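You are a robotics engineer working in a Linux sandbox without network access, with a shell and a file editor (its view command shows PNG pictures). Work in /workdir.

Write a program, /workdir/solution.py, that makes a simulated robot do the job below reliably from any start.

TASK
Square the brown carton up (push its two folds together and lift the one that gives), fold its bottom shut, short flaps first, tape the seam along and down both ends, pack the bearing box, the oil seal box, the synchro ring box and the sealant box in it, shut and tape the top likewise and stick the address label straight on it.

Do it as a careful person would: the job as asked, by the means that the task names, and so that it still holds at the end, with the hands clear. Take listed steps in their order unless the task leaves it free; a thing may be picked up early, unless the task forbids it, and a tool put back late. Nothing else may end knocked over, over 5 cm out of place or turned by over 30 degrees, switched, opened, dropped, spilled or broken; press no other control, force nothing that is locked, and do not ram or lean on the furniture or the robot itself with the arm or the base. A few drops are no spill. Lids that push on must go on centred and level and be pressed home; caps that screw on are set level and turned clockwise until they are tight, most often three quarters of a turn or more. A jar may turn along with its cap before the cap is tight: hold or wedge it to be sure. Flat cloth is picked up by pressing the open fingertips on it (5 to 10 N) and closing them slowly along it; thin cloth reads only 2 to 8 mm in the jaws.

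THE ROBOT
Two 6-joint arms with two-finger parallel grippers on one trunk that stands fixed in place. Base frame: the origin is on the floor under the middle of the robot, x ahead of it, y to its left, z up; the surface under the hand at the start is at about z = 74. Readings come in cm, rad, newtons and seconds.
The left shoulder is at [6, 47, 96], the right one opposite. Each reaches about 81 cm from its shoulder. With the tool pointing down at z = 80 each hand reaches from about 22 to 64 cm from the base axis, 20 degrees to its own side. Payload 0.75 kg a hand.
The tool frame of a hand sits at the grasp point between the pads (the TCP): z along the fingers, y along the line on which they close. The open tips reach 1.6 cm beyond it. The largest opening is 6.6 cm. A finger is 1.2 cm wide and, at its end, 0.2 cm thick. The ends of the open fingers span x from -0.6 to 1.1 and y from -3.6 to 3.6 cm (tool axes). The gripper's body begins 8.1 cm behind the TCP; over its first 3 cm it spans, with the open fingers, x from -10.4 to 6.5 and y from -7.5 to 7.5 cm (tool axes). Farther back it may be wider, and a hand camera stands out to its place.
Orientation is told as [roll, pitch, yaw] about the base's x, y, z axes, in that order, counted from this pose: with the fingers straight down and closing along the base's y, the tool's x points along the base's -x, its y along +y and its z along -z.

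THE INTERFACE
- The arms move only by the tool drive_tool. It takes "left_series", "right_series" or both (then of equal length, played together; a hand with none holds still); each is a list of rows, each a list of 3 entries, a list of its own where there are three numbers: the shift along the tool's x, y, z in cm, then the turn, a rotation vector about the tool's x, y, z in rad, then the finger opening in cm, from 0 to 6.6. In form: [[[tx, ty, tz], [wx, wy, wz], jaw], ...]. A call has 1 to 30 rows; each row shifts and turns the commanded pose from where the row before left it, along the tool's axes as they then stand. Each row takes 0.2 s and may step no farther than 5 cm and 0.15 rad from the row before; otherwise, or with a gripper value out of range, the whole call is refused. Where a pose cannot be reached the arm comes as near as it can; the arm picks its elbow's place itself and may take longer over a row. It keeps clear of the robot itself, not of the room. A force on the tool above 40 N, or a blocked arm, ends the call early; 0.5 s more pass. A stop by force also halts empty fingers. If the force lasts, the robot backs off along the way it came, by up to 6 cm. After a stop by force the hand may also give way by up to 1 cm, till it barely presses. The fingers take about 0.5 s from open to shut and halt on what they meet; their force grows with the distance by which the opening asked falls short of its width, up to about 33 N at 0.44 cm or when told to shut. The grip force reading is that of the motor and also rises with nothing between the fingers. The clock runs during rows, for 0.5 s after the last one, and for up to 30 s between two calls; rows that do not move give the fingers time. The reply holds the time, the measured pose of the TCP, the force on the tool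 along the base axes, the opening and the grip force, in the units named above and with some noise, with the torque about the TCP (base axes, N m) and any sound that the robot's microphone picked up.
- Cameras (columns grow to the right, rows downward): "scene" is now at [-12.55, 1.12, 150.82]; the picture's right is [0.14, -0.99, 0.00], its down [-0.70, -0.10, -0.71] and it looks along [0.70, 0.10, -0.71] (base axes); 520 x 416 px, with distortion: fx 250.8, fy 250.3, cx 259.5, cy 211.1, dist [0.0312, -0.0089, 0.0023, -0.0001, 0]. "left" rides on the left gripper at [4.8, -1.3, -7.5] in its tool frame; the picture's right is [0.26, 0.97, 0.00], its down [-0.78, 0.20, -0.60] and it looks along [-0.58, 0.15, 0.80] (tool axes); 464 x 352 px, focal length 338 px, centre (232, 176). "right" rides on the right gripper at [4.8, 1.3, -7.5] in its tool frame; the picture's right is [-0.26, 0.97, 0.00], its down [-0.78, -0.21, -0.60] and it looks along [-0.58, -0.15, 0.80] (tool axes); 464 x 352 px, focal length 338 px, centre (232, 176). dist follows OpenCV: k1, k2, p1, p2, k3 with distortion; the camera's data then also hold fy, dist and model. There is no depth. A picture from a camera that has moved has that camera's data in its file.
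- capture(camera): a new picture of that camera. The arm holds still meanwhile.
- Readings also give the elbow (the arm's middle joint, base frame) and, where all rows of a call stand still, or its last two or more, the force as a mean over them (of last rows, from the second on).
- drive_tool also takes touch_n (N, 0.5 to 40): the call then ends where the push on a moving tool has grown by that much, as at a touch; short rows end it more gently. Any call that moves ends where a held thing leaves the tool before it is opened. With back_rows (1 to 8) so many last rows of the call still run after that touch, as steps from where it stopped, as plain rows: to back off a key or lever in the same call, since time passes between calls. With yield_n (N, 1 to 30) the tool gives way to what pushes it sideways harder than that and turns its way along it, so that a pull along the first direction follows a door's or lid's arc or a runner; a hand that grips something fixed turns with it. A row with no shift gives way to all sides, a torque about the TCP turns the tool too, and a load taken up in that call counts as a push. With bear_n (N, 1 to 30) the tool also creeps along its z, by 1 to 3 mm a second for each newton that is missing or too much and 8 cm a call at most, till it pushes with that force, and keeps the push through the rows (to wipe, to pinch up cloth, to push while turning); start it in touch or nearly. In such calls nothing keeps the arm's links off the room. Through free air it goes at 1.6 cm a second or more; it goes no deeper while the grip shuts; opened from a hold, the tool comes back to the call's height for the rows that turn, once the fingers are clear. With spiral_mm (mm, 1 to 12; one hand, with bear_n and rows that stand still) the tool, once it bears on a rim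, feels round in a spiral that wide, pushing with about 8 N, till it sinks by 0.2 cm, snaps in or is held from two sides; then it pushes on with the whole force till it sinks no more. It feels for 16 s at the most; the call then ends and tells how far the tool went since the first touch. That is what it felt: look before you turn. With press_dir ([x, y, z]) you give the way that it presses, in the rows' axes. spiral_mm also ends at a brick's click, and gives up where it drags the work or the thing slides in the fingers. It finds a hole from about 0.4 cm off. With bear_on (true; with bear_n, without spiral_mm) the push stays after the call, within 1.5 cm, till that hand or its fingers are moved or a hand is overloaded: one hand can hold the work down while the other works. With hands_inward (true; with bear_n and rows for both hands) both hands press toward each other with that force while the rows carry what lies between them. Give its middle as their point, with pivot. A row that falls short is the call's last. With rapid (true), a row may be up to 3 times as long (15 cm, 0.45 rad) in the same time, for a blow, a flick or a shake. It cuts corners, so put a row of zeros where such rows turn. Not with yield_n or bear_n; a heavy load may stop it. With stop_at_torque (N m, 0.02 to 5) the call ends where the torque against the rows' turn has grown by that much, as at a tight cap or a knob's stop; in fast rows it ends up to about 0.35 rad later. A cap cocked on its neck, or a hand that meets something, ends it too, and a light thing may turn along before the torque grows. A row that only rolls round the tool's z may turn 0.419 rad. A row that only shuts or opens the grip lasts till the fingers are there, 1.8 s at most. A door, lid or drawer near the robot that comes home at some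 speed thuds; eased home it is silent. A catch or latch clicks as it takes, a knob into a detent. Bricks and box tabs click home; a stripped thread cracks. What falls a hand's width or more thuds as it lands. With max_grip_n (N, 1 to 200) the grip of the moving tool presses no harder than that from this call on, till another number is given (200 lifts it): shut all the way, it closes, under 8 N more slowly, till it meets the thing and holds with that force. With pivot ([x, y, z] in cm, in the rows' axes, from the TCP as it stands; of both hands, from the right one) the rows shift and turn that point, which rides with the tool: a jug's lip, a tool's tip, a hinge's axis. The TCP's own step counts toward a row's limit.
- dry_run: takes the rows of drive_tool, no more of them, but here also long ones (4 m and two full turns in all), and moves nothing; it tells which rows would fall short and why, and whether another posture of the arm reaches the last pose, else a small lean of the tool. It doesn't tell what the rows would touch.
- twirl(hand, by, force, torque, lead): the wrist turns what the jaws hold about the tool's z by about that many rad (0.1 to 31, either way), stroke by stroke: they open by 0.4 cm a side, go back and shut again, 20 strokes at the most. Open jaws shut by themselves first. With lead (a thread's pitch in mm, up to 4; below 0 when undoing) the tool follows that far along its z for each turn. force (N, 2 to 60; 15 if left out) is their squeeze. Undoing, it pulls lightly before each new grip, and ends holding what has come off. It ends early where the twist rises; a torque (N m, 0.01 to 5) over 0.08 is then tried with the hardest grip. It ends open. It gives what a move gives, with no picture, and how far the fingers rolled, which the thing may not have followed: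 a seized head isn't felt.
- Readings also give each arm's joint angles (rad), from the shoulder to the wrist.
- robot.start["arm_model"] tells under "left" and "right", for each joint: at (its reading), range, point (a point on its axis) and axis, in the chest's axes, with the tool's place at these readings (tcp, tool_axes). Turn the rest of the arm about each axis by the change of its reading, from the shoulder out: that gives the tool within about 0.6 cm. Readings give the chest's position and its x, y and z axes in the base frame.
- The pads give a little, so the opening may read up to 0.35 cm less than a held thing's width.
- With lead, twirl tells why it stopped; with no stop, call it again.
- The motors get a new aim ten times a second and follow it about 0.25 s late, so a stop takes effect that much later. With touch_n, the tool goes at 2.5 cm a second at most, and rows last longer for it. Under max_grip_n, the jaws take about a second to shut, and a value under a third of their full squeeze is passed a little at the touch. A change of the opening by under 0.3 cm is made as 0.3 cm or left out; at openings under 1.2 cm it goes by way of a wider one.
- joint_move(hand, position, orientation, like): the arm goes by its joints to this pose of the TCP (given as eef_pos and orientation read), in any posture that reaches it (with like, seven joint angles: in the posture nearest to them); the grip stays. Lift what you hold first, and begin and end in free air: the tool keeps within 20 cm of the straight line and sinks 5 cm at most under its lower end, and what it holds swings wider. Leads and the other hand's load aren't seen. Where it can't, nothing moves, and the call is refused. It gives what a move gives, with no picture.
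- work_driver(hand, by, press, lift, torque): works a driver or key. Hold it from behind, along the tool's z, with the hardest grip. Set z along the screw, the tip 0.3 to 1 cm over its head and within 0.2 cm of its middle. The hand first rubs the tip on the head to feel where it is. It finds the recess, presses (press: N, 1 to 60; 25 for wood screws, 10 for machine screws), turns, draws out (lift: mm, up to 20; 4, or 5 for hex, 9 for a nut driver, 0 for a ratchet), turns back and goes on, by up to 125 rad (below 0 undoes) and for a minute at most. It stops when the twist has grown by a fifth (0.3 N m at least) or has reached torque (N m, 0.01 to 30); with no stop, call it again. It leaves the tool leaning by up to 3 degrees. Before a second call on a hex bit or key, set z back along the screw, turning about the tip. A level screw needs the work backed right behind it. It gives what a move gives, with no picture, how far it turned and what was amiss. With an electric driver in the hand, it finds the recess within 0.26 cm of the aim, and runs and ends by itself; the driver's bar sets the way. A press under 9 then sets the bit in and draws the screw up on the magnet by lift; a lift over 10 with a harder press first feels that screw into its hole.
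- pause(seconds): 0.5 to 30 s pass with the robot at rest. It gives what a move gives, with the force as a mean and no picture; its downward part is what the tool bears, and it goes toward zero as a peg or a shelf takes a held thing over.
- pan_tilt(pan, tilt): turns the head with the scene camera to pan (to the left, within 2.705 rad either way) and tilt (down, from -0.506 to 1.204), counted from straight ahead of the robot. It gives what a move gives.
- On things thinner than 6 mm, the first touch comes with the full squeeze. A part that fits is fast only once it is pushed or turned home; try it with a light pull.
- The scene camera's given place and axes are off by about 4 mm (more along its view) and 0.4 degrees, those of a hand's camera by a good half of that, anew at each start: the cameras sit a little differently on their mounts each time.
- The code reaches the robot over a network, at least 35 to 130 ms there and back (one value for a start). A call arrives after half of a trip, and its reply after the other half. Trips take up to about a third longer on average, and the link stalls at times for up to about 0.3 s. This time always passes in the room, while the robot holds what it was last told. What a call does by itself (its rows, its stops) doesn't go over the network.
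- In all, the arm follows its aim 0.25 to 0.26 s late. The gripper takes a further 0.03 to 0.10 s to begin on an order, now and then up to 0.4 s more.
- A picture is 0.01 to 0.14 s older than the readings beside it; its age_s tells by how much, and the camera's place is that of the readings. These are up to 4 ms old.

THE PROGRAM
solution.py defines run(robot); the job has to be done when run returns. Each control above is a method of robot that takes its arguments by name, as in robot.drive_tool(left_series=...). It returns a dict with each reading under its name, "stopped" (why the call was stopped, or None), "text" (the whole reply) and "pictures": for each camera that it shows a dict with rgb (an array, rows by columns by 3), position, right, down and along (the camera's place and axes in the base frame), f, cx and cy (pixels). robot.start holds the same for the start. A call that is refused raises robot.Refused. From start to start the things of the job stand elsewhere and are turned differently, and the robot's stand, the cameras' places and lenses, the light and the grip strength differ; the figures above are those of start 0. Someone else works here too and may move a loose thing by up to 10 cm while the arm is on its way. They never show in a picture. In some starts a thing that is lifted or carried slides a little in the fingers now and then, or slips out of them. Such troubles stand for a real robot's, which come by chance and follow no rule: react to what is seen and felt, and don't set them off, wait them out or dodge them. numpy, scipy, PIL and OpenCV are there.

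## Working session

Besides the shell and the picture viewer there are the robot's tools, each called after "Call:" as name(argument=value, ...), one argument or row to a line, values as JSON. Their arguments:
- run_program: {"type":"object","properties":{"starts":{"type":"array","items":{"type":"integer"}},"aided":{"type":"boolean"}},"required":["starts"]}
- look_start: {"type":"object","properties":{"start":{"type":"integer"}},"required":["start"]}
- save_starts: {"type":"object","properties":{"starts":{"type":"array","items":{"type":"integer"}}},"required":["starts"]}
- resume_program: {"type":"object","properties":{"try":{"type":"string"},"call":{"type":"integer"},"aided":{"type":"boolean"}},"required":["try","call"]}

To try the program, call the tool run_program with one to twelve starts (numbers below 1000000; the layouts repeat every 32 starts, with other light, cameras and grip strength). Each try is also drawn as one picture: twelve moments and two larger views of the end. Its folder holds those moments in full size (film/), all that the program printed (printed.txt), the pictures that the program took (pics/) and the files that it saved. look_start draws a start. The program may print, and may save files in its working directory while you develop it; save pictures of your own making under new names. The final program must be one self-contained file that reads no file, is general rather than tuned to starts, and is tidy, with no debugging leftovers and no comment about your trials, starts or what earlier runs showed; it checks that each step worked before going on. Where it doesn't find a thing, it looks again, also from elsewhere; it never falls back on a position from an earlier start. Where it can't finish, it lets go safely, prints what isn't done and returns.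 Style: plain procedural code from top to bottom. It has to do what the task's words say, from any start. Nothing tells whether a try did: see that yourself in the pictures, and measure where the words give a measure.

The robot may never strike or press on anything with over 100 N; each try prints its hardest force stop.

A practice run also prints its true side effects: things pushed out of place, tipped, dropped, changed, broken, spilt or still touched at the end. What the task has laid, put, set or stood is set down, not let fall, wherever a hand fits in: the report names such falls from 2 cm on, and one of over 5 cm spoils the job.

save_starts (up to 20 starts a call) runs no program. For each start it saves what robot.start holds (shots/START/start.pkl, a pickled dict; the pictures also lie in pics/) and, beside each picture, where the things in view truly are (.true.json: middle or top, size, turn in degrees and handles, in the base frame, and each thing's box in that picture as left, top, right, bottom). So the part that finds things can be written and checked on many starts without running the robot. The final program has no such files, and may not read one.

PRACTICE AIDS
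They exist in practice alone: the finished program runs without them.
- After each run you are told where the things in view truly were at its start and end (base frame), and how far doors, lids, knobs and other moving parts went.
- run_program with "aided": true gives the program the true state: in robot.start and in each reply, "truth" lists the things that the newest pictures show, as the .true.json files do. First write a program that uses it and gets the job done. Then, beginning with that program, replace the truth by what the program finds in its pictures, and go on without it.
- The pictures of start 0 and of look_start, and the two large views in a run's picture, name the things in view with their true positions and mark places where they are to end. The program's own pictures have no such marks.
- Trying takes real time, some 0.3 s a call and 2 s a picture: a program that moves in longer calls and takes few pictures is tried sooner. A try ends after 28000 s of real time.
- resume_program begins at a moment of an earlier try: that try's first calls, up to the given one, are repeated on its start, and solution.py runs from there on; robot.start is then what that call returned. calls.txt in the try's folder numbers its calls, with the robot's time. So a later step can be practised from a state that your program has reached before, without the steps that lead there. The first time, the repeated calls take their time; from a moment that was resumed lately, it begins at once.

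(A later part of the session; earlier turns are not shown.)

```bash
cd /workdir; cat src/d_flaps.py
```

```text
# ---------------------------------------------------------------- standing the carton up and turning it over
# A standing carton is given by its middle and by f, the level direction of its length, away from the robot.
# state['folds'] has, for each upper flap, the range of angles in which it can stand after what was done to it.

SQUARE = (72, 108)
HOLDING = (-4, 1.1)
UNFOLDED = {name: (-9, 9) for name in FLAP_NAMES}


def pinch_flap(pose, approach, opening=5.0):
    """Come up to a flap's edge with the right hand and take hold of it."""
    p, R = pose
    travel('right', (p + approach, R, opening))
    confirm_carton()
    steer('right', [(p + 0.7 * approach, R), pose])
    set_jaw('right', 0)
    #D rep('pinch', 'right')


def lower_carton():
    """Let the carton, which hangs in the right hand about 1.5 cm over the table, down till it stands, and let go."""
    correct('right')
    p, R = state['goal']['right']
    feel_table('right', (p - 1.5 * UP, R), (0.8,))
    #D brief('down', 'right')
    set_jaw('right', 4.0)
    move(right=shifted('right', 7 * UP))


def standing_up(skew):
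    """Poses that come up to the lying tube's upper bottom flap, so far askew, and stand the tube at the work place."""
    A, u, angle = tube_pose()
    v, reach, place = np.cross(UP, u), HEIGHT / 2 + FLAP, free_place()
    axes = lambda share: tilted(v, 1.3 * (1 - share), -np.pi / 2) @ turn((0, 1, 0), skew)
    grip = (WIDTH * np.sin(angle) + 1.5 * CARD) * UP + WIDTH * np.cos(angle) * u - (2 * reach - 1.9) * v
    edge, turning = A + LENGTH / 2 * u + reach * v, place - vec(1, 7, 0)
    route = [(edge + grip - 6.5 * axes(0)[:, 2], axes(0))]
    for share in np.linspace(0, 1, 7):
        pivot = edge + share * (turning - (WIDTH / 2 + CARD) * v - edge) + 1.5 * min(1, 2 * share) * UP
        route.append((pivot + turn(-u, share * np.pi / 2) @ grip, axes(share)))
    p, R = route[-1]
    for share in np.linspace(0, 1, 7)[1:]:
        Q = turn(UP, min(1, 1.2 * share) * (WORK_YAW - np.pi / 2 - bearing(v)))
        route.append((turning + share ** 4 * (place - turning) + Q @ (p - turning), Q @ R))
    return route


def stand_up():
    """Take the square tube by its upper bottom flap and stand it on its top flaps at the work place."""
    park('left')
    see_carton(HANDS, walls=(60, 110))
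    lying = state['carton']
    skew = max((0, -0.2, 0.2, -0.4, 0.4, -0.6), key=lambda skew: min(comfort('right', standing_up(skew)), 0.15) - 0.05 * abs(skew))
    route = standing_up(skew)
    #D print('skew', skew, comfort('right', route).round(2))
    pinch_flap(route[1], route[0][0] - route[1][0])
    move(10, right=route[2:])
    lower_carton()
    expect_carton(attitude=STANDING, place=free_place(), yaw=WORK_YAW, walls=90)
    park('right')
    confirm_attitude(lying)
    state['folds'] = dict(UNFOLDED)
    see_carton(HANDS, walls=SQUARE)


def clamping(hand, middle, f, out, ahead, up, roll):
    """An open hand, level, with its fingertips so far out from a long wall of the standing carton."""
    toward = -SIDE[hand] * np.cross(UP, f)
    R = frame(toward, np.cross(UP, toward)) @ turn(UP, -SIDE[hand] * np.radians(roll)) @ turn((0, 1, 0), 0.07)
    return tip_at(middle + (1.3 + up) * UP + (ahead - 3.3) * f - (WIDTH / 2 + CARD + out) * toward, R, OPEN)


def tip_on_end():
    """Lift the carton between both hands and set it on its far end, with the open top toward the robot."""
    def both(speed, out, *place):
        trims = dict(state['trim'])
        for share in (1.0, 0.85, 0.7):
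            if not move(speed, **{hand: clamping(hand, middle, f, max(out, share * out), *place) for hand in HANDS}):
                break
            state['trim'].update(trims)
        for hand in HANDS:
            correct(hand, [np.cross(UP, f)], 0.7)
        #D brief(str((out,) + place), *HANDS)

    see_carton(HANDS)
    (middle, f), standing = carton_pose(), state['carton']
    ahead = np.clip(49.5 - middle[0], 5, 10)
    for hand in HANDS:
        travel(hand, clamping(hand, middle, f, 4, 0, 6, 0))
    confirm_carton()
    both(10, 3, 0, 0, 0)
    both(10, 0.3, 0, 0, 0)
    state['trim']['left'][:3] -= 1.5 * f
    state['trim']['right'][:3] -= 0.7 * f
    both(5, -3, 0, 0, 0)
    for place in ((0, 4, 0), (0, 8, 0), (ahead / 2, 8, 45), (ahead, 6, 90)):
        both(8, -3, *place)
    for up in (2, -0.3, -1.0):
        both(5, -3, ahead, up, 90)
    for hand in HANDS:
        state['trim'][hand] *= 0.5
    both(5, 0, ahead, 0, 90)
    both(8, 4, ahead, 1.5, 90)
    both(12, 4, ahead, 16, 90)
    expect_carton(attitude=ON_END, place=state['carton']['place'] + (ahead - 4) * f, lower=90, **dict.fromkeys(FLAP_NAMES, 0))
    confirm_attitude(standing)
    see_carton(HANDS)


def set_upright():
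    """Take the carton, which stands on its end, by its right flap and roll it on to its bottom."""
    see_carton(HANDS)
    (middle, f), on_end = carton_pose(), state['carton']
    n, place = np.cross(UP, f), np.maximum(free_place(packing=True), (0, -24, 0))
    R = tilted(f, 1.22)
    grip = middle - (HEIGHT / 2 + FLAP - 1.9) * f - (WIDTH + CARD) / 2 * n
    pinch_flap((grip, R), -7 * R[:, 2])
    edge = level(middle) + (HEIGHT / 2 + CARD) * f + TABLE * UP
    route = []
    for share in np.linspace(0, 1, 7)[1:]:
        Q = turn(UP, -share * bearing(f)) @ turn(n, share * np.pi / 2)
        pivot = edge + share * (place - (LENGTH / 2 + CARD) * heading(0) - edge) + 1.5 * min(1, 3 * share) * UP
        route.append((pivot + Q @ (grip - edge), Q @ R))
    move(10, right=route)
    lower_carton()
    expect_carton(attitude=STANDING, place=place, yaw=0.0)
    confirm_attitude(on_end)
    state['folds'] = dict(UNFOLDED)
    see_carton(HANDS)


def slide_carton(place, fold):
    """Take the open carton by its right flap and slide it to a place, leaving that flap at a fold angle."""
    def holding(middle, f, degrees):
        R = turn(f, -np.radians(degrees)) @ tilted(f, 0.0)
        return middle - (WIDTH + CARD) / 2 * np.cross(UP, f) + HEIGHT / 2 * UP - (FLAP - 3.0) * R[:, 2], R

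    middle, f = carton_pose()
    p, R = holding(middle, f, state['carton']['right'])
    pinch_flap((p, R), -8 * R[:, 2], OPEN)
    p, R = holding(level(place) + middle[2] * UP, heading(WORK_YAW), fold)
    steer('right', [(p, R)] * 2, 6)
    set_jaw('right', 5.0)
    move(right=shifted('right', -8 * R[:, 2]))
    expect_carton(place=place, yaw=WORK_YAW, right=fold)


# ---------------------------------------------------------------- folding the flaps

def on_long_flap(hand, middle, f, degrees, press, along, lead=2.3, radius=FLAP, tilt=None):
    """Shut fingers lying over a long flap's edge (or, with no lead, on its face) at a fold angle. They lie the
    flatter, the more the flap leans out. Far out, the left ones lie askew for reach."""
    out, angle = SIDE[hand] * np.cross(UP, f), np.radians(degrees)
    tilt = tilt or np.interp(degrees, (-20, 0, 45, 90), (1.42, 1.25, 1.12, 1.04))
    R = tilted(-out, tilt) @ turn((1, 0, 0), -0.2 * (hand == 'left' and along > 0))
    edge = (middle + along * f + (WIDTH / 2 - radius * np.sin(angle) + CARD * np.cos(angle)) * out
            + (HEIGHT / 2 + radius * np.cos(angle) + CARD * np.sin(angle) - press) * UP)
    return tip_at(edge + lead * (R[:, 2] - 0.3 * R[:, 0]) - 0.6 * R[:, 0], R, 0.0)


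def pin_left_wall(along, right_pose):
    """Bring the right hand to a pose, and press the left on the left flap's edge, with that flap leaning out a little.
    Returns the flap's angle."""
    start = state['carton']['left']
    lean = np.clip(start, -14, -4)
    pin = lambda degrees, press: on_long_flap('left', *carton_pose(), degrees, press, along)
    travel('left', pin(start, -4.5))
    travel('right', right_pose)
    confirm_carton()
    steer('left', [pin(start, -2.5), pin(start, -1.2)])
    state['trim']['left'][:3] += 0.3 * np.cross(UP, carton_pose()[1])
    steer('left', [pin(start, 0.8), pin(lean, 1.8), pin(lean, 1.8)], 5, [UP])
    return lean


def crease_short_flap(name):
    """Push a short flap far in, so that it springs back only part of the way. The left hand pins the left wall,
    and the push begins near that wall, as it would shear the carton farther out."""
    middle, f = carton_pose()
    end, n = 1 if name == 'far' else -1, np.cross(UP, f)
    hinge = middle + end * (LENGTH / 2) * f + (HEIGHT / 2 - CARD) * UP

    def at(inward, up):
        tilt = np.interp(up, (6, 8), (0.45, 0.62)) if name == 'far' else np.interp(up, (-2, 3, 9, 12), (0.28, 0.42, 0.42, 0.2))
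        aside = np.interp(up, (-0.5, 3.6), (0.5, 4.3))
        return tip_at(hinge - end * inward * f + aside * n + up * UP, tilted(end * f, tilt, end * np.pi / 2), 0.0)

    pin_left_wall(-6.5 * end, at(-2.6, 10.2))
    steer('right', [at(-2.6, 9.3), at(-2.6, 8.3)], 12)
    #D brief('out', *HANDS)
    for inward, up in ((-2.4, 6.6), (0, 6.2), (1.8, 5.2), (3.2, 3.9), (4.2, 2.5), (4.7, 1), (4.6, -0.7), (4.2, -2.2), (4.1, -2.6)):
        steer('right', [at(inward, up)])
        if tip('right')[2] > hinge[2] + up + 2.0:
            break
    #D brief('deep', *HANDS)
    deep = tip('right')[2] < hinge[2] - 0.5
    state['trim']['right'][2] = 0
    move(right=[shifted('right', (4 - up) * UP), at(5.5, 12)] if deep else shifted('right', (11 - up) * UP))
    move(left=shifted('left', 6.5 * UP))
    state['folds'][name] = (48, 78) if deep else (-15, 36)
    need(deep, 'the %s short flap does not go in' % name)
    expect_carton(**{name: 60})


def tuck_short_flaps():
    """Hold both short flaps down with the open right hand while the left folds its long flap over them."""
    middle, f = carton_pose()
    top = middle + HEIGHT / 2 * UP
    holding = lambda up, far: tip_at(top + far * f - 1.6 * np.cross(UP, f) + up * UP - 3.45 * R[:, 1], R, OPEN)
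    for askew in np.arange(0.1, 0.41, 0.03):
        R = tilted(heading(bearing(f) + askew), 0.62, np.pi / 2)
        if 0 < joints_for('right', *holding(-1.5, 5.2)[:2])[5] < 3.0:
            break
    left = lambda degrees, press: on_long_flap('left', middle, f, degrees, press, 6.5)
    lean = pin_left_wall(6.5, holding(12, 5.7))
    steer('right', [holding(8, 5.8), holding(5.5, 5.8)])
    steer('right', [holding(1.5, 5.4), holding(-0.3, 5.2)], 5)
    bear_down('right', holding(-0.5, 5.2))
    #D brief('hold', *HANDS)
    move(5, left=[left(a, 2) for a in np.linspace(lean, 50, 6)[1:]])
    #D brief('left', *HANDS)
    move(8, right=holding(16, 5))
    move(5, left=[pose for pose in (left(a, 2) for a in (65, 73, 80, 85, 90)) if slack('left', *pose[:2]) > 0.02] or left(55, 2))
    #D brief('down', *HANDS)
    move(8, left=[left(70, 0), left(55, -2), left(45, -5)])
    state['folds'].update(left=(-15, 57), far=(48, 90), near=(48, 90))
    expect_carton(left=42, far=87, near=84)


def close_long_flaps():
    """Fold the right long flap while the left hand steadies the carton by the other, just clear of its way. Then
    fold the left one, whose finger ends holding both."""
    start, ajar = state['carton']['right'], np.clip(state['carton']['left'], 30, 46)
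    left = lambda degrees, press: on_long_flap('left', *carton_pose(), degrees, press, *HOLDING)
    edge = lambda degrees, press: on_long_flap('right', *carton_pose(), degrees, press, 4, np.interp(degrees, (0, 45), (2.0, 1.2)))
    face = lambda degrees, press: on_long_flap('right', *carton_pose(), degrees, press, 4, 0, 5.6)
    travel('left', left(ajar, -4.5))
    travel('right', edge(start, -5))
    confirm_carton()
    steer('left', [left(ajar, -3), left(ajar, -2)])
    steer('right', [edge(start, -3), edge(start, -1.5)])
    state['folds'].update(left=(27, 90), right=(-30, 90))
    move(5, left=[left(ajar, 0), left(ajar + 2, 0.5)], right=[edge(start, 0), edge(start + 4, 1.1)])
    #D brief('steady', *HANDS)
    for angles in np.linspace(start, 90, 7)[1:].reshape(3, 2):
        move(5, right=[edge(a, 1.5) for a in angles])
        correct('right', [UP], 0.6)
    #D brief('right', *HANDS)
    need(not move(8, right=[edge(70, 0), edge(55, -2), edge(50, -4.5), face(47, -4.5)]), 'the right hand is caught')
    correct('right')
    expect_carton(right=45, left=ajar + 4)
    see_carton(right=(-30, 60))
    need(state['carton']['right'] > 20, 'the right long flap does not fold')
    move(5, right=[face(47, -2), face(47, 0.5), face(60, 1.2), face(75, 1.4), face(90, 1.4)])
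    #D brief('face', *HANDS)
    steer('left', [left(ajar, -2.5), left(ajar, -2)])
    expect_carton(right=88, left=ajar)
    see_carton()
    steer('left', [left(ajar, -1.2)])
    for places in (((ajar, 0.8), (52, 1.5)), ((62, 2), (74, 2.2)), ((82, 2.6), (90, 3.2))):
        move(5, left=[left(*place) for place in places])
        correct('left', [UP], 0.6)
    #D brief('both', *HANDS)
    move(8, right=face(90, -8))
    press_down('left')
    #D brief('held', 'left')
    expect_carton(left=88, right=88, far=90, near=90)


def see_flaps():
    for hand in HANDS:
        park(hand)
    see_carton(HANDS, walls=SQUARE, **state['folds'])


def bring_to_work_place():
    """While its right flap stands, slide the carton to the work place by it, and bend it upright."""
    for _ in range(2):
        carton = state['carton']
        off = carton['place'] - free_place()
        astray = np.linalg.norm(off) > 2.5 or off[0] > 1.5 or abs(carton['yaw'] - WORK_YAW) > 0.13
        if carton['right'] < -8 or astray and carton['right'] < 25:
            slide_carton(free_place(), 3.0 * (carton['right'] < -8))
            see_flaps()


def fold_flaps():
    """Shut the upper flaps, the short ones first; the left hand stays on the long ones."""
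    see_flaps()
    if state['carton']['left'] < 25:
        bring_to_work_place()
        for name in ('far', 'near'):
            if state['carton'][name] < 40:
                crease_short_flap(name)
                see_flaps()
        tuck_short_flaps()
        see_flaps()
        need(state['carton']['left'] > 25, 'the short flaps do not stay under the long one')
    bring_to_work_place()
    close_long_flaps()
    see_carton(right=(30, 90))
    need(state['carton']['right'] > 70, 'the long flaps do not stay shut')
    expect_carton(right=88)
```

```bash
cd /workdir; cat src/e_tape.py src/h_job.py
```

```text
# ---------------------------------------------------------------- taping
# state['hold'] tells how the right hand holds the gun, see grip_on_gun, and state['roller error'] how far
# the roller has been felt to lie ahead of where that puts it.

FLAT_HOLD = vec(18.4, -0.7, -0.7)


def with_gun(roller, G, *jaw):
    grip, axes = grip_on_gun(state['hold'])
    return (roller + G @ grip, G @ axes) + jaw


def gun_tipped(degrees, lift=0.0):
    """The hand's pose with the gun tipped up on its roller end by so much, and drawn in from its place meanwhile."""
    roller, G = state['gun']
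    angle, share = np.radians(degrees), min(1.0, degrees / 48)
    H = turn(UP, -share * bearing(G[:, 0])) @ G @ turn((0, 1, 0), angle) @ turn((1, 0, 0), angle)
    roller = roller + share * vec(50 - roller[0], max(-0.5 * (45 + roller[1]), -47 - roller[1]), 0)
    rest = 1.3 * np.hypot(*H[:2, 2]) - GUN_HALF_WIDTH + lift
    return with_gun(roller + rest * UP + GUN_HALF_WIDTH * H[:, 2], H)


def gun_over(along, up, lean=10, aside=0.0):
    """The hand's pose with the roller so far along and over the seam, and the gun leaning toward the robot."""
    (middle, f), angle = carton_pose(), np.radians(lean)
    x, y = f * np.sin(angle) - UP * np.cos(angle), f * np.cos(angle) + UP * np.sin(angle)
    roller = middle + along * f + (HEIGHT / 2 + CARD + up) * UP + aside * np.cross(UP, f) - state['roller error'] * y
    return with_gun(roller, np.stack([x, y, np.cross(x, y)], 1))


def carry_gun(poses, speed=8.0, pressing=()):
    for pose in poses:
        steer('right', [pose], speed, pressing)
        need(gap('right') > 1.5, 'the tape gun is not in the hand')


def watch_gun():
    """Follow the gun where it slides or swings between the pads."""
    seen = see_handle(state['hold'] + state['handle bias'])
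    if seen is not None:
        state['hold'] = seen - state['handle bias']


def lay_gun_down():
    """Tip the gun, which is reared up over its place, back on to its side and let go."""
    steer('right', [gun_tipped(degrees, 0.3) for degrees in (48, 36, 24, 12, 0)])
    set_jaw('right', 5.5)
    move(right=shifted('right', 12 * UP))
    #D print('gun back', true_of('red tape gun'))


def take_gun():
    """Grip the handle and rear the gun up on its roller, so that it doesn't swing down between the pads."""
    state.update({'hold': FLAT_HOLD, 'handle bias': np.zeros(3), 'roller error': 0.0})
    see_gun(['right'])
    travel('right', gun_tipped(0, 11) + (5.5,))
    before = state['gun']
    see_gun(['right'])
    need(np.linalg.norm(state['gun'][0] - before[0]) < 1.5, 'the tape gun has been moved')
    if np.linalg.norm(state['gun'][0] - state.setdefault('gun home', state['gun'])[0]) > 3.5:
        state['gun home'] = state['gun']
    if np.linalg.norm(state['goal']['right'][0] - gun_tipped(0, 11)[0]) > 3:
        travel('right', gun_tipped(0, 11))
    steer('right', [gun_tipped(0, lift) for lift in (6, 4, 1.5, 0)])
    set_jaw('right', 0)
    need(1.5 < gap('right') < 2.7, 'the hand has missed the tape gun')
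    carry_gun([gun_tipped(degrees) for degrees in (12, 24, 36, 48)])
    watch_gun()
    if state['hold'][1] > 1.3 and state.setdefault('regrips', 0) < 2:
        state['regrips'] += 1
        state['hold'][2] = state['hold'][1]
        lay_gun_down()
        raise Again('the tape gun has slid in the fingers')
    carry_gun([gun_tipped(58, 4), gun_over(9, 0, 10, -24), gun_over(14.5, -2, 10, -14)], 12)
    watch_gun()
    hold, share = see_held_gun(state['hold'])
    if share > 0.2:
        state.update({'hold': hold, 'handle bias': state['hold'] - hold})
    #D print('hold', hold, 'share %.2f' % share, 'bias', state['handle bias']); tape_st('hover')


def put_gun_back():
    state['gun'] = state['gun home']
    move(10, right=[gun_over(-12, 2, 30, -18), gun_over(2, 1, 20, -28), gun_tipped(48, 5)])
    correct('right')
    state['handle bias'] = vec(0, 0.5, 0.5)
    watch_gun()
    steer('right', [gun_tipped(48, 2)])
    state['hold'][2] = state['hold'][1]
    lay_gun_down()


def roll(*places, pressing=()):
    """Take the roller through places, as gun_over has them; tells whether tape was heard to come off the roll."""
    state['heard'] = ''
    carry_gun([gun_over(*place) for place in places], 5, pressing)
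    #D DBG['tape'] = DBG.get('tape', '') + ' %.0f,%.0f%s%s' % (*places[-1][:2], '+' * ('rip' in state['heard']), 'SNAP' * ('snap' in state['heard']))
    return 'rip' in state['heard']


def twist():
    """How far the roller trails, as the gun twists between the pads and forces them apart."""
    return np.clip(11 * (gap('right') - state['loose']), 0, 3.7)


def tape_wall(end, course):
    """Press the roller on the far (1) or near (-1) wall till the tape sticks, and roll it along a course of heights
    and leans. Returns how far along the carton the roller is aimed, and how far it seemed to be at the touch."""
    middle, f = carton_pose()
    push = lambda: twist() * (end > 0) + end * (measured('right')[0] - state['goal']['right'][0]) @ f
    for along in np.arange(12.2 if end > 0 else 13.4, 6.5, -0.6):
        if roll((end * along, *course[0]), pressing=[f]) or push() > (3.8 if end > 0 else 1.8):
            break
        stand_firm('left')
    touch = (held_gun(state['hold'])[0] - middle) @ f + twist()
    #D tape_st('wall')
    along -= 0.3
    for place in course[1:]:
        along -= 0.4 * (push() < (1.8 if end > 0 else 0.6))
        roll((end * along, *place), pressing=[f])
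        stand_firm('left')
    #D tape_st('on')
    return end * along, touch


def tape_top(stops):
    """Roll along the seam with the gun's weight on the roller, and with more where no tape comes off."""
    for along in stops:
        if not roll((along, ROLLER_RADIUS, top_lean(along)), pressing=[UP]) and twist() < 1.5:
            state['trim']['right'][2] = max(-2.0, state['trim']['right'][2] - 0.4)
        if along + twist() < -10.4:
            break
    #D tape_st('top')


def top_lean(along):
    return np.interp(along, (-10, 3, 9.5), (28, 21, 14))


def lay_tape():
    """Roll tape up the far wall, along the seam and down the near wall, while the left hand holds the carton.
    The roller leaves the carton at the edges, as the tape bridges a short way."""
    middle, f = carton_pose()
    n = np.cross(UP, f)
    roll((14.3, -4, 9, -6), (14, -4.6, 8), (13.4, -4.6, 7), (12.8, -4.6, 7))
    state['loose'] = gap('right')
    #D tape_st('beside')
    along, touch = tape_wall(1, [(up, 7) for up in (-4.6, -3.4, -2.2, -1.0)])
    roll((along + 0.7, 0.1, 7), pressing=[f])
    state['roller error'] = np.clip(LENGTH / 2 + ROLLER_RADIUS + 0.15 - touch, -1.5, 1.5)
    #D print('roller error %.1f' % state['roller error'])
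    roll((12.2, 1.0, 8), pressing=[f])
    roll((11.5, 2.6, 10), (9.6, 2.4, 13))
    #D tape_st('over')
    state['trim']['right'][2] = 0
    tape_top((9.3, 7.6, 5.5, 3.3, 1))
    beside = lambda up: tip_at(middle - 3 * f + 5.8 * n + (HEIGHT / 2 + CARD + up) * UP, tilted(-n, 0.95))
    move(6, left=[shifted('left', 8 * UP), beside(7)])
    state['trim']['left'][:3] = 0
    steer('left', [beside(3), beside(1.5)], 5)
    steer('left', [beside(0)], 5, [UP])
    press_down('left', 2.8)
    tape_top((-1.3, -3.7, -6.1, -8.4, -10.2, -11.2, -12.2, -13.2, -14.0))
    state['trim']['right'][2] += 1.0
    roll((-11.3, 2.2, 28), pressing=[UP])
    state['trim']['right'][2] = 1.5
    lean = next((lean for lean in (68, 65, 62, 59) if comfort('right', [gun_over(s, -2, lean) for s in (-15, -13.5, -12)]) > 0.06), 56)
    roll((-13.8, 2.2, 40), (-15.2, 1.2, 52), (-15.2, 0, lean))
    watch_gun()
    sag = twist() * 1.3
    roll((-15, sag - 2, lean), (-14, sag - 2, lean))
    #D tape_st('lean %d' % lean)
    along, _ = tape_wall(-1, [(sag - down, min(lean, most)) for down, most in ((2, 68), (3, 66), (4, 63), (4.8, 58))])
    state['heard'] = ''
    for lean in (49, 40, 31, 23):
        if 'snap' not in state['heard']:
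            roll((along + 0.3, -4.6, lean), pressing=[f])
    roll((-15, -4.5, 30), (-16.5, -4, 32, -4), (-16.5, -2, 35, -12))
    #D tape_st('away')


def tape_on(picture, points, across):
    """For points on the carton, whether they are redder than the card on either side."""
    middle, left, right = (sample(picture['chroma'], project(picture, points + side * across))[:, 0] for side in (0, 5, -5))
    return middle - np.minimum(left, right) > 0.06


def seam_taped(picture):
    """The share of the seam that tape covers."""
    middle, f = carton_pose()
    n, seam = np.cross(UP, f), middle + (HEIGHT / 2 + CARD) * UP + np.linspace(-10.4, 10.4, 27)[:, None] * f
    return min(tape_on(picture, seam + side * n, n).mean() for side in (-0.6, 0.6))


def check_tape():
    """See that the tape covers the seam and reaches down both ends."""
    picture = look()
    carton = find_carton(picture, {})
    need(carton, 'the flaps have come open')
    note_carton(carton)
    middle, f = carton_pose()
    n, top = np.cross(UP, f), middle + (HEIGHT / 2 + CARD) * UP
    tail = lambda end: top + end * (LENGTH / 2 + CARD) * f - np.linspace(0.8, 3.2, 7)[:, None] * UP
    share = lambda end: max(tape_on(picture, tail(end) + side * n, n).mean() for side in (-1.2, 0, 1.2))
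    #D print('tape seam %.2f near %.2f' % (seam_taped(picture), share(-1)))
    need(seam_taped(picture) > 0.9, 'the tape does not cover the seam')
    need(share(-1) > 0.8, 'the tape does not reach down the near end')
    travel('right', viewing('right', top + 19 * f - 14 * n + 5 * UP, tail(1)[-1]) + (OPEN,))
    picture = look('right')
    #D print('far tail %.2f' % share(1)); mark()
    need(share(1) > 0.7, 'the tape does not reach down the far end')


def hold_taped_flaps():
    """Put the left hand back on flaps that some tape keeps shut already."""
    holding = lambda press: on_long_flap('left', *carton_pose(), 90, press, *HOLDING)
    travel('left', holding(-5))
    confirm_carton()
    steer('left', [holding(-2.5), holding(-0.5)], 5, [UP])
    press_down('left')


def shut_and_tape():
    for hand in HANDS * bool(state['carton']['right'] > 80):
        park(hand)
    if state['carton']['right'] > 80 and seam_taped(look()) > 0.25:
        hold_taped_flaps()
    else:
        fold_flaps()
    persist(take_gun, hands=['right'])
    lay_tape()
    put_gun_back()
    move(8, left=shifted('left', 10 * UP))
    for hand in HANDS:
        park(hand)
    check_tape()


# ---------------------------------------------------------------- the job

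def let_go(hand):
    """Set down what a hand holds, and lift the hand."""
    restart(hand, measured(hand))
    if state['jaw'][hand] == 0 and gap(hand) > 0.2:
        for _ in range(30):
            height = measured(hand)[0][2]
            if move(6, **{hand: shifted(hand, -1.2 * UP)}) or measured(hand)[0][2] - state['goal'][hand][0][2] > 1.0 \
                    and height - measured(hand)[0][2] < 0.3:
                break
        set_jaw(hand, OPEN)
        restart(hand, measured(hand))
    p, R = measured(hand)
    lift = max((z for z in range(2, 12, 2) if slack(hand, p + z * UP, R, joints(hand)[4] < 0) > 0 and p[2] + z < 112), default=0)
    move(8, **{hand: (p + lift * UP, R)})


def persist(step, *arguments, hands=HANDS):
    """Do a step, beginning it anew with free hands where it hasn't worked."""
    for tries_left in (3, 2, 1, 0):
        try:
            return step(*arguments)
        except Again as trouble:
            if not tries_left:
                raise
            print('Once more, as', trouble)
            for hand in hands:
                let_go(hand)
            for hand in hands:
                park(hand)


def turn_over():
    persist(tip_on_end)
    persist(set_upright)


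def run(robot):
    steps = [('finding the things', survey),
             ('making way for the carton', make_way),
             ('squaring the carton up', square_up),
             ('standing it bottom up', stand_up),
             ('keeping the board in its place', make_way),
             ('shutting and taping its bottom', shut_and_tape),
             ('turning it over', turn_over),
             ('opening its top', ready_for_packing),
             *(('packing the ' + name, pack, name) for name in BOXES),
             ('shutting and taping its top', shut_and_tape),
             ('putting the label on', put_label_on),
             ('pressing the label down', press_label)]
    begin(robot)
    for done, (what, *step) in enumerate(steps):
        #D if done < FIRST: continue
        #D if done > LAST: return print('ENDED EARLY as asked')
        try:
            #D mark('%d %s' % (done, what))
            persist(*step)
        except (Failed, robot.Refused) as trouble:
            for hand in HANDS:
                let_go(hand)
            print('Stopped, as %s. Not done: %s.' % (trouble, ', '.join(step[0] for step in steps[done:])))
            return
    print('The job is done.')
```

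```bash
cd /workdir; cat src/f_pack.py src/g_label.py src/z_dbg.py; cat dev/mk.sh dev/o.sh
```

```text
# ---------------------------------------------------------------- packing

# Three boxes go on the carton's floor, so far along it, and the long one on top of the first two
SLOTS, UPPER_SLOT = (-6.3, 0.0, 6.5), -3.0


def splay_long_flaps():
    """Bend both long flaps outward at once, so that a hand passes between them. The right fingers hook theirs from
    above; the left ones, which have farther to reach, lie flatter and bear on the edge."""
    def on_flap(hand, share, above=0.0):
        tilt, press = (1.05, 1.5) if hand == 'left' else (0.45, 0.3)
        start = state['carton'][hand] + 9 * (hand == 'right')
        return on_long_flap(hand, *carton_pose(), start + share * (-44 - start), -above or press, -2, 2.0, FLAP, tilt)

    state['folds'].update(left=(-42, 9), right=(-42, 9))
    see_flaps()
    for hand in HANDS:
        travel(hand, on_flap(hand, 0, 5.5))
    confirm_carton()
    for hand in HANDS:
        steer(hand, [on_flap(hand, 0, above) for above in (3.5, 2)])
    for share in (0, 0.3, 0.55, 0.8, 1):
        move(6, **{hand: on_flap(hand, share) for hand in HANDS})
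        for hand in HANDS:
            correct(hand, [UP], 0.5)
        #D brief('splay', *HANDS)
    for share, above in ((0.6, 1), (0.5, 6)):
        move(6, **{hand: on_flap(hand, share, above) for hand in HANDS})
    expect_carton(left=-20, right=-22)
    see_flaps()
    need(max(state['carton']['left'], state['carton']['right']) < -10, 'the long flaps do not stay apart')


def ready_for_packing():
    persist(splay_long_flaps)
    if state['carton']['place'][1] > free_place(packing=True)[1] + 3:
        persist(slide_carton, free_place(packing=True), state['carton']['right'])
        see_flaps()


def gripping(top, yaw, size, tilt, off=0.0):
    """The pose that holds a box, given by the middle of its top; the box stands out by off on the camera's side."""
    return tip_at(top - off * heading(yaw) - min(size[2] - 0.75, 2.2) * UP, tilted(heading(yaw), tilt, np.pi))


def ease(hand, pose):
    """How comfortably a hand gets down to a pose; below 0 it doesn't."""
    p, R = pose[:2]
    return min(slack(hand, p, R), slack(hand, p + 7 * UP, R), 0.1 * clearance(hand, joints_for(hand, p + 3 * UP, R))[0], 0.25)


def grip_yaws(yaw, size):
    return yaw + np.arange(0, 2 * np.pi, np.pi / 2 if size[0] == size[1] else np.pi)


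def relay_spot():
    """A free place on the table that both hands reach."""
    spots = np.array([(x, y, TABLE) for x in np.arange(32, 46.0) for y in np.arange(-22, 14.0, 0.5)])
    room = [weight * (reach - np.linalg.norm(level(spots - SHOULDER[hand]), axis=1))
            for hand, weight, reach in (('right', 0.3, 57), ('left', 0.2, 66))]
    room += [plan_distance(spots, name) - margin for name, margin in (('board', 5), ('carton', 6))]
    return spots[np.min(room, 0).argmax()]


def need_box(name, held):
    if not held:
        state['fallen'].add(name)
        raise Again('the %s is not well in the hand' % name)


def pick(hand, name, top, yaw, size, tilt, off):
    """Take a box from above, by where the hand's own camera sees it."""
    above = lambda height: gripping(top + height * UP, yaw, size, tilt, off)
    depth = top[2] - above(0)[0][2] + TCP_TO_TIP
    travel(hand, above(depth + 6) + (OPEN,))
    steer(hand, [above(depth + 3.3), above(depth + 2.8)], 6)
    seen = see_box_closely(hand, name, top, yaw, size)
    #D print('pick', name, hand, 'top', top, 'close', seen and (seen[0] - top, np.degrees(seen[1] - yaw).round()), 'true', true_of(name)); mark()
    need(seen is not None and np.linalg.norm(seen[0] - top) < 3, 'the %s has been moved' % name)
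    top, yaw = level(seen[0]) + top[2] * UP, seen[1]
    steer(hand, [above(depth + height) for height in (1.8, 1.3, 1.0, 0.8, -0.5)] + [above(0)], 6)
    set_jaw(hand, 0)
    #D print('gap', gap(hand), true_of(name))
    need_box(name, abs(gap(hand) + 0.1 - size[1]) < 0.8)
    move(**{hand: shifted(hand, 7 * UP)})
    need_box(name, gap(hand) > 1.2)


def set_down(hand, name, pose, above):
    p, R = pose
    need_box(name, gap(hand) > 1.2)
    for z in (above - 1, 3, 1.2, 0.3, -0.2):
        if gap(hand) > 1.2:
            steer(hand, [(p + z * UP, R)])
    #D print('down', true_of(name))
    held = gap(hand)
    set_jaw(hand, min(OPEN, held + 1.7))
    move(**{hand: (p + above * UP, R)})
    need_box(name, held > 1.2)


def relay(name, top, yaw, size):
    """Bring a box within the right hand's reach."""
    spot = relay_spot() + size[2] * UP
    _, at_pick, at_spot, tilt = max(
        (min(ease('left', gripping(top, a, size, tilt)), ease('left', gripping(spot, b, size, tilt))) - 0.1 * abs(tilt), a, b, tilt)
        for tilt in (0, 0.15, -0.15, 0.3, -0.3, 0.45, -0.45) for a in grip_yaws(yaw, size) for b in np.arange(0, 6.2, np.pi / 4))
    #D print('relay', spot, round(_, 2), tilt)
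    pick('left', name, top, at_pick, size, tilt, 0.0)
    travel('left', gripping(spot + 7 * UP, at_spot, size, tilt))
    set_down('left', name, gripping(spot, at_spot, size, tilt), 7)
    park('left')


def in_carton(name):
    """Whether the right hand's camera, over the open carton, sees a box's colour on the carton's floor."""
    middle, f = carton_pose()
    if np.linalg.norm(level(measured('right')[0] - middle)) > 9:
        travel('right', viewing('right', middle + 27 * UP - 3 * f, middle) + (OPEN,))
    picture = look('right')
    floor = np.array([(x, y, -2.5) for x in np.arange(-10, 10.1, 0.5) for y in np.arange(-7, 7.1, 0.5)])
    seen = sample(coloured(picture, BOXES[name][0]), project(picture, middle + floor @ turn(UP, bearing(f)).T)).sum() / 4
    #D print('in carton', name, seen, true_of(name))
    return seen > 2.5


def slot_for(size):
    """Where a box goes along the carton, and how high what it lies on there is. A box on its edge goes where none
    comes on top."""
    if size[0] > 2 * size[1]:
        return UPPER_SLOT, max(state['packed'].get(slot, 2.0) for slot in SLOTS[:2])
    free = [slot for slot in SLOTS if slot not in state['packed']]
    return free[-1 if size[2] > size[1] else 0], 0.0


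def pack(name):
    if loose_box(look(), name) is None and in_carton(name):
        state['packed'][slot_for(BOXES[name][1])[0]] = BOXES[name][1][2]
        return
    for relayed in (False, True):
        top, yaw, size = see_box(name)
        along, rest = slot_for(size)
        off, lean = (1.2, 0.12) if abs(along) > 5 else (0.0, 0.0)
        ease_there, at_pick, tilt = max((ease('right', gripping(top, a, size, t, off)) - 0.2 * abs(t - lean), a, t)
                                        for t in lean + vec(0, -0.12, 0.12) for a in grip_yaws(yaw, size))
        #D print(name, top, size, 'right ease %.2f' % ease_there)
        if ease_there > 0.03 or relayed:
            break
        park('right')
        relay(name, top, yaw, size)
    pick('right', name, top, at_pick, size, tilt, off)
    for _ in range(2):
        see_carton()
        middle, f = carton_pose()
        place = level(middle) + along * f + (TABLE + 2 * CARD + rest + size[2]) * UP
        pose = gripping(place, bearing(f if along > 0 else -f), size, lean, off)
        above = TABLE + 21 + size[2] - place[2]
        if np.linalg.norm(measured('right')[0] - pose[0] - above * UP) > 3:
            travel('right', (pose[0] + above * UP, pose[1]))
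    set_down('right', name, pose, above)
    need(in_carton(name), 'the %s is not in the carton' % name)
    state['packed'][along] = size[2]


# ---------------------------------------------------------------- the label
# The label is pinched at its near end. A grip tells how far askew the fingers come, how far aside from the middle
# they pinch, and how the hand is rolled.

LABEL_GRIPS = {'left': ((-0.2, 0), (0.1, 0), (-0.5, 0), (-0.8, 0), (-0.85, 1.5)),
               'right': ((0.9, -0.5), (1.1, -1.0), (1.3, -1.3))}


def pinch_point(end, f, skew, aside, _):
    return end + (1.75 - 0.45 * abs(skew)) * f + aside * np.cross(UP, f)


def fetching(grip):
    """Poses that come up to the label's free end, pinch it and peel it up off the feeder."""
    middle, along = state['label']
    R = tilted(turn(UP, grip[0]) @ along, 1.25, grip[2])
    pinch = pinch_point(middle - LABEL_LENGTH / 2 * along, along, *grip) + 0.35 * UP
    return [tip_at(pinch - back * unit(level(R[:, 2])) + ahead * along + up * UP, R)
            for back, ahead, up in ((6, -1, 0), (3, 0, 0), (0, 0, 0), (0, 0.6, 1.9), (0, 1.3, 4.3), (0, 1.8, 7.2), (0, 1.8, 13))]


def laying(end, f, grip):
    """Poses that hold the label level over where its near end goes, then set its far end on and lay it down."""
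    def holding(ahead, up, tilt):
        R = tilted(f, tilt, grip[2])
        return tip_at(pinch_point(end, f, *grip) + ahead * f + up * UP, turn(np.sign(R[2, 1]) * R[:, 1], grip[0]) @ R)

    free = LABEL_LENGTH - 1.5
    return [holding(0, 8.5, 1.55)] + [holding(free * (1 - np.cos(a)), 0.4 + free * np.sin(a), 1.0)
                                      for a in (0.95, 0.75, 0.6, 0.45, 0.3, 0.15, 0.0)]


def label_end():
    """Where the label's near end goes on the carton, and the way along it."""
    middle, f = carton_pose()
    return middle + (HEIGHT / 2 + CARD) * UP - LABEL_LENGTH / 2 * f, f


def way_with_label():
    """The hand, grip and wrist postures, for fetching and laying, that keep farthest from limits and from the carton."""
    ways = []
    for hand in HANDS:
        for grip in ((*place, roll) for place in LABEL_GRIPS[hand] for roll in (-np.pi / 2, np.pi / 2)):
            fetch, lay = ([comfort(hand, poses, flip) for flip in (False, True)] for poses in (fetching(grip), laying(*label_end(), grip)))
            room = clearance(hand, [joints_for(hand, *pose) for pose in fetching(grip)], ['carton']).min()
            awkward = 0.06 * abs(grip[0] + 0.2) + 0.03 * (SIDE[hand] * grip[2] > 0)
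            ways += [(min(fetch[a], lay[b], 0.1 + 0.06 * room, 0.2) - awkward + 0.02 * (a == b), hand, grip, a, b)
                     for a in (False, True) for b in (False, True)]
    #D print('label way', max(ways))
    return max(ways)[1:]


def take_label(hand, grip, flip):
    before = state['label'][0]
    poses = fetching(grip)
    travel(hand, poses[0] + (3.0,), flip)
    see_label()
    need(np.linalg.norm(state['label'][0] - before) < 1.5, 'the label has been moved')
    if np.linalg.norm(measured(hand)[0] - poses[0][0]) > 5:
        travel(hand, poses[0], flip)
    steer(hand, poses[:3] + poses[2:3])
    set_jaw(hand, 0)
    #D print('pinched', tip(hand), true_of('address label')); mark()
    steer(hand, poses[3:], 4)
    #D print('off', tip(hand), true_of('address label')); mark()


def aim_label(hand, grip, flip):
    """Hold the label over the carton and straighten it by sight; returns the poses that lay it down."""
    end, along = label_end()
    travel(hand, laying(end, along, grip)[0], flip)
    for _ in range(3):
        steer(hand, laying(end, along, grip)[:1] * 2)
        see_carton()
        middle, f = carton_pose()
        seen = see_held_label(hand, along) or see_held_label(hand, along)
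        need(seen is not None, 'the label is not in the hand')
        askew = wrap(bearing(f) - seen[1], np.pi)
        #D print('over', tip(hand), true_of('address label'), true_line()); mark()
        end = middle + (HEIGHT / 2 + CARD) * UP + level(end - seen[0]) @ turn(UP, askew).T
        along = turn(UP, askew) @ along
        if abs(askew) < 0.03:
            break
    return laying(end, along, grip)


def put_label_on():
    """Lay the label along the seam with one hand, and hold it down with the other while the fingers peel off."""
    see_carton(HANDS)
    see_label()
    hand, grip, fetch_flip, lay_flip = way_with_label()
    take_label(hand, grip, fetch_flip)
    poses = aim_label(hand, grip, lay_flip)
    steer(hand, poses[1:3])
    steer(hand, poses[3:], 4)
    #D print('down', tip(hand), true_of('address label')); mark()
    (middle, f), helper = carton_pose(), other(hand)
    R = tilted(unit(np.cross(UP, f) - f), 0.6) if helper == 'right' else tilted(-np.cross(UP, f), 0.9)
    pressing = lambda up: tip_at(middle + (HEIGHT / 2 + CARD + up) * UP, R, 0.0)
    travel(helper, pressing(6))
    steer(helper, [pressing(4), pressing(2)])
    move(4, **{helper: pressing(-2)})
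    set_jaw(hand, 1.5)
    back = unit(level(poses[-1][1][:, 2]))
    move(3, **{hand: shifted(hand, 0.6 * UP - 6 * back)})
    move(**{hand: shifted(hand, 6 * UP - 3 * back)})
    move(**{helper: pressing(6)})
    #D print('out', true_of('address label'), true_line()); mark()


def press_label():
    """Press the label on all along, and see that it lies straight."""
    for hand in HANDS:
        park(hand)
    see_carton(HANDS)
    middle, f = carton_pose()
    top = middle + (HEIGHT / 2 + CARD) * UP
    centre, along = seek('the label', lambda picture: find_label(picture, top[2], (*top[:2], 14), bearing(f)))
    R = tilted(along, 0.0)
    travel('right', tip_at(centre + 6 * UP, R, 5.5))
    for s in (4.8, 1.6, -1.6, -4.8):
        steer('right', [tip_at(centre + s * along + 2.5 * UP, R)])
        move(6, right=[tip_at(centre + s * along + z * UP, R) for z in (-1.5, 3)])
    move(right=shifted('right', 6 * UP))
    park('right')
    #D print('label', centre - top, np.degrees(bearing(along) - bearing(f)).round(1), true_of('address label'), true_line())
    if abs(wrap(bearing(along) - bearing(f), np.pi)) > 0.15:
        raise Failed('the label is askew')


# ================= development aids
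import pickle, copy, glob, os, sys, time, warnings
warnings.simplefilter('ignore')
np.set_printoptions(precision=2, suppress=True, linewidth=190, legacy='1.25')
Rot = Rotation
DBG = {'n': 0, 'log': {}, 'calls': [], 'marks': {}, 'truth': {}}
DBGV = False
QUIET = True
FROM = ()
FIRST, LAST = 0, 99
class Proxy:
    def __init__(s, r): s.r = r; s.start = r.start; s.Refused = r.Refused
    def __getattr__(s, name):
        f = getattr(s.r, name)
        def g(**k):
            try: out = f(**k)
            except s.Refused as e:
                DBG['n'] += 1; print('REFUSED', name, str(e)[:200]); raise
            DBG['n'] += 1
            if out.get('stopped'): print('#%d STOP' % DBG['n'], name, out['stopped'][:110])
            if 'out of reach' in out['text'] and DBG['n'] > DBG.get('oor', -99) + 25: DBG['oor'] = DBG['n']; print('#%d OUT OF REACH' % DBG['n'], [l[:5] + l[58:120] for l in out['text'].split('\n') if 'out of reach' in l])
            snd = [l[:100] for l in out['text'].split('\n') if l.startswith('heard') and 'thud' in l]
            if snd: print('#%d' % DBG['n'], snd)
            DBG['calls'].append((DBG['n'], name, copy.deepcopy(state.get('aim')), {a: b for a, b in k.items() if 'series' not in a}, {a: b for a, b in out.items() if a != 'pictures'}, copy.deepcopy({a: state[a] for a in ('aim', 'goal', 'trim', 'jaw') if a in state})))
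            if 'truth' in out: DBG['truth'] = {t['name'].replace('brown carton ', ''): t for t in out['truth']}
            if name == 'capture': mark()
            return out
        return g
def mark(tag=''):
    DBG['log'][DBG['n']] = copy.deepcopy({k: ({a: b for a, b in v.items() if a != 'pictures'} if k == 'reply' else v) for k, v in state.items() if k != 'robot'})
    if tag: DBG['marks'][tag] = DBG['n']; print('MARK', tag, 'call', DBG['n'], 't %.0f' % state['reply'].get('clock', 0), 'cpu %.0f' % time.process_time())
def force(h):
    r = state['reply']; return np.array(r.get(h + '_mean force', r[h + '_contact_force']), float)
def rep(tag, *hands):
    mark()
    for h in hands or HANDS:
        p, R = measured(h); a, Ra = state['goal'][h]
        print('#%d %s %s tip' % (DBG['n'], tag, h[0]), tip(h).round(1), 'miss', (p - a).round(1), np.degrees(rotvec(R @ Ra.T)).round(0), 'trim', state['trim'][h][:3].round(1), 'F', force(h).round(0), 'gap', gap(h), 'q', joints(h).round(1))
def true_carton(T):
    th = None
    for k in ('left wall', 'right wall'):
        if k in T: th = np.radians(T[k]['now'])
    if 'back wall' in T: th = np.radians(180 - T['back wall']['now'])
    if th is None: th = np.pi / 2
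    X, Y, Z = np.eye(3); e = vec(np.cos(th), 0, np.sin(th)); ne = vec(-np.sin(th), 0, np.cos(th))
    mid = {'front': (11 * X - .175 * Z, -X, 5.05), 'right': (22 * X + 7.5 * e - .175 * ne, -e, 4.68), 'back': (11 * X + 15 * e + .175 * Z, X, 5.05), 'left': (7.5 * e + .175 * ne, e, 4.68)}
    m, w = [], []
    for n, (c, ax, d) in mid.items():
        for end, sg in (('bottom', -1), ('top', 1)):
            t = T.get('%s %s flap' % (n, end))
            if t: m += [c + sg * d * Y, c + sg * d * Y - sg * 6 * ax]; w += [vec(*t['pivot']), vec(*t['pivot']) + 6 * vec(*t['axis'])]
        t = T.get(n + ' wall')
        if t: m += [c, c - 6 * Y]; w += [vec(*t['centre']), vec(*t['centre']) + 6 * vec(*t['axis'])]
    assert len(m) > 2
    m, w = np.array(m), np.array(w)
    R = Rot.align_vectors(w - w.mean(0), m - m.mean(0))[0].as_matrix()
    o = w.mean(0) - R @ m.mean(0)
    return o, R, th
def true_line():
    T = DBG['truth']
    try: o, R, th = true_carton(T)
    except Exception as e: return 'no truth'
    c = o + R @ vec(11 + 7.5 * np.cos(th), 0, 7.5 * np.sin(th))
    return 'c %s yaw %.0f up %.0f/%.0f th %.0f ' % (c.round(1), np.degrees(bearing(R[:, 0])), np.degrees(np.arcsin(R[2, 0])), np.degrees(np.arcsin(R[2, 1])), np.degrees(th)) + ' '.join('%s%s%.0f' % (k[0], k.split()[1][0].upper(), t['now']) for k, t in sorted(T.items()) if 'flap' in k and abs(t['now']) > 1.5)
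def brief(tag='', *hands):
    mark(); print('#%d' % DBG['n'], tag, true_line(), *['%s %s' % (h[0], tip(h).round(1)) for h in hands])
def saw(c, ranges):
    print('#%d SAW' % DBG['n'], c['place'][:2].round(1), 'yaw %.0f share %.2f' % (np.degrees(c['yaw']), c['share']), *['%s %.0f' % (k, c[k]) for k in ranges], '|', true_line())
def tape_st(tag):
    top, f = carton_pose(); top = top + 5.4 * UP
    T = DBG['truth']; B = np.stack([f, np.cross(UP, f), UP]); p, R = measured('right'); o, Gm = held_gun(state['hold'])
    true = ''
    if 'red tape gun' in T:
        t = T['red tape gun']; d = vec(*t['centre']) - vec(*t['handles'][0])
        G = Rot.align_vectors([d, Gm[:, 1]], [vec(9.35, 1.7, 0), vec(0, 1, 0)], weights=[1, 10])[0].as_matrix()
        true = (B @ (vec(*t['centre']) + G @ vec(14.15, -5.05, 0) - top)).round(1)
    mark(); print('#%d' % DBG['n'], tag, 'nom', (B @ (o - top)).round(1), 'true', true, 'tz %.1f' % state['trim']['right'][2], gap('right'), true_line().split(' th ')[0][2:], DBG.pop('tape', ''))
def true_of(name):
    t = DBG['truth'].get(name); return t and (t['centre'], t['yaw'], t.get('tilt'))
real_run = main = run
def run(robot):
    robot = Proxy(robot)
    out = sys.stdout; sys.stdout = open('out.txt', 'w', buffering=1)
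    try:
        if FROM:
            if isinstance(FROM, dict):
                st = int(os.getcwd().split('start')[-1]); globals()['FROM'] = (FROM[st][0], st, FROM[st][1])
                if len(FROM) and 'STEP' in globals(): globals()['FIRST'] = STEP[st]
            begin(robot)
            d = glob.glob('/workdir/runs/%03d_start%d' % FROM[:2])[0]
            old = pickle.load(open(d + '/log.pkl', 'rb'))
            state.update(old['log'][max(k for k in old['log'] if k <= FROM[2])]); DBG['n'] = FROM[2]
            if FROM[2] not in old['log']:
                c = [c for c in old['calls'] if c[0] == FROM[2]][0]
                state.update(c[5] if len(c) > 5 else dict(aim=c[2]))
            DBG['log'] = {k: v for k, v in old['log'].items() if k <= FROM[2]}
            if 'left_eef_pos' in robot.start: state['reply'] = robot.start
            globals()['begin'] = lambda robot: None
            main(robot)
        else: real_run(robot)
    except Failed as e: print('FAILED', e)
    except Exception:
        import traceback; print('CRASH', traceback.format_exc()[-900:])
    finally:
        if QUIET: robot.r.pan_tilt(pan=2.6, tilt=-0.4)
        mark(); pickle.dump(DBG, open('log.pkl', 'wb')); sys.stdout.close(); sys.stdout = out
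        print(open('out.txt').read().split('\n')[-2][:200])
LENIENT = False
_check_tape = check_tape
def check_tape():
    try: _check_tape()
    except Again as e:
        key = ('tapefail', state['carton']['lower']); DBG[key] = DBG.get(key, 0) + 1
        if not LENIENT or 'open' in str(e) or ('seam' in str(e) and DBG[key] < 2): raise
        print('IGNORED', e)
#!/bin/bash
# mk.sh [< body]  -> solution.py (debug build) from src/*.py;  final.sh strips the '#D ' lines
cd /workdir; { cat src/*.py | sed 's/^\( *\)#D /\1/'; [ -t 0 ] || cat; } > solution.py; python3 -m py_compile solution.py && rm -rf __pycache__
#!/bin/bash
# o.sh run start...: compact out.txt; env F=first line regex, X=exclude, G=include, W=width, N=max lines
for s in "${@:2}"; do echo "== $s"; sed -n "/${F:-MARK}/,\$p" /workdir/runs/$(printf %03d $1)_start$s/out.txt | sed -E 's/ +/ /g; s/\[ /[/g; s/ \]/]/g; s/drive_tool stopped in //; s/the force on the tool passed its limit at//; s/\(the readings.*//; s/Not done:.*//; s/ up -?0\/-?(90|0)//; s/share //; s/\. / /g; s/\.\]/]/g' | grep -Ev "${X:-zzzz}" | grep -E "${G:-.}" | cut -c1-${W:-150} | head -${N:-200}; done
```

```bash
cd /workdir; cat /tmp/t11.py; python3 /tmp/t11.py 94 32 33 38 41 | cut -c1-170 | head -90; ls runs | grep ^094
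```

```text
exec(open('/workdir/dev/vis.py').read())
import re
RUN=sys.argv[1]
def gun_true(T,Gm):
    t=T['red tape gun']; d=vec(*t['centre'])-vec(*t['handles'][0])
    G=Rot.align_vectors([d,Gm[:,1]],[vec(9.35,1.7,0),vec(0,1,0)],weights=[1,10])[0].as_matrix()
    return vec(*t['centre'])+G@vec(14.15,-5.05,0),G
def rel(T,Gm):
    o,R,th=true_carton(T); c=o+R@vec(11,0,7.5); f=unit(level(R[:,0])); f*=np.sign(f[0]); nn=np.cross(UP,f)
    r,G=gun_true(T,Gm); return vec((r-c)@f,(r-c)@nn,r[2]-c[2]-5.4),np.degrees(np.arctan2(G[:,0]@f,-G[2,0])),c,f
for s in map(int,sys.argv[2:]):
    D=pickle.load(open('/workdir/runs/%s_start%d/log.pkl'%(RUN,s),'rb')); C={c[0]:c for c in D['calls']}
    txt=open('/workdir/runs/%s_start%d/out.txt'%(RUN,s)).read()
    for a,b,res in re.findall(r'(?s)#(\d+) lean .*?#(\d+) away .*?near ([\d.]+)',txt):
        if float(res)<0.5 and len(sys.argv)>3: continue
        a,b=int(a),int(b); state.update(D['log'][a]); out=[]; c0=None
        for n in range(a,b-2):
            if n not in C or C[n][1]!='drive_tool': continue
            state['reply']=C[n][4]; T={t['name'].replace('brown carton ',''):t for t in C[n][4].get('truth',[])}
            try: r,lean,c,f=rel(T,held_gun(state['hold'])[1])
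            except Exception: continue
            c0=c if c0 is None else c0
            hd=''.join(l[7:11] for l in C[n][4]['text'].split('\n') if l.startswith('heard'))
            push=-(measured('right')[0]-C[n][5]['goal']['right'][0])@f
            if r[0]>-12.9: out.append('%.1f,%.1f,%.1f L%.0f p%.1f c%.1f%s'%(*r,lean,push,(c-c0)@f,' '+hd.upper() if hd else ''))
        print(s,res,' | '.join(out))
094_start32
094_start33
094_start34
094_start37
094_start38
094_start41
094_start44
094_start50
094_start52
094_start55
094_start60
094_start63Traceback (most recent call last):
  File "/tmp/t11.py", line 12, in <module>
    D=pickle.load(open('/workdir/runs/%s_start%d/log.pkl'%(RUN,s),'rb')); C={c[0]:c for c in D['calls']}
                  ~~~~^^^^^^^^^^^^^^^^^^^^^^^^^^^^^^^^^^^^^^^^^^^^^^^^^
FileNotFoundError: [Errno 2] No such file or directory: '/workdir/runs/94_start32/log.pkl'
```

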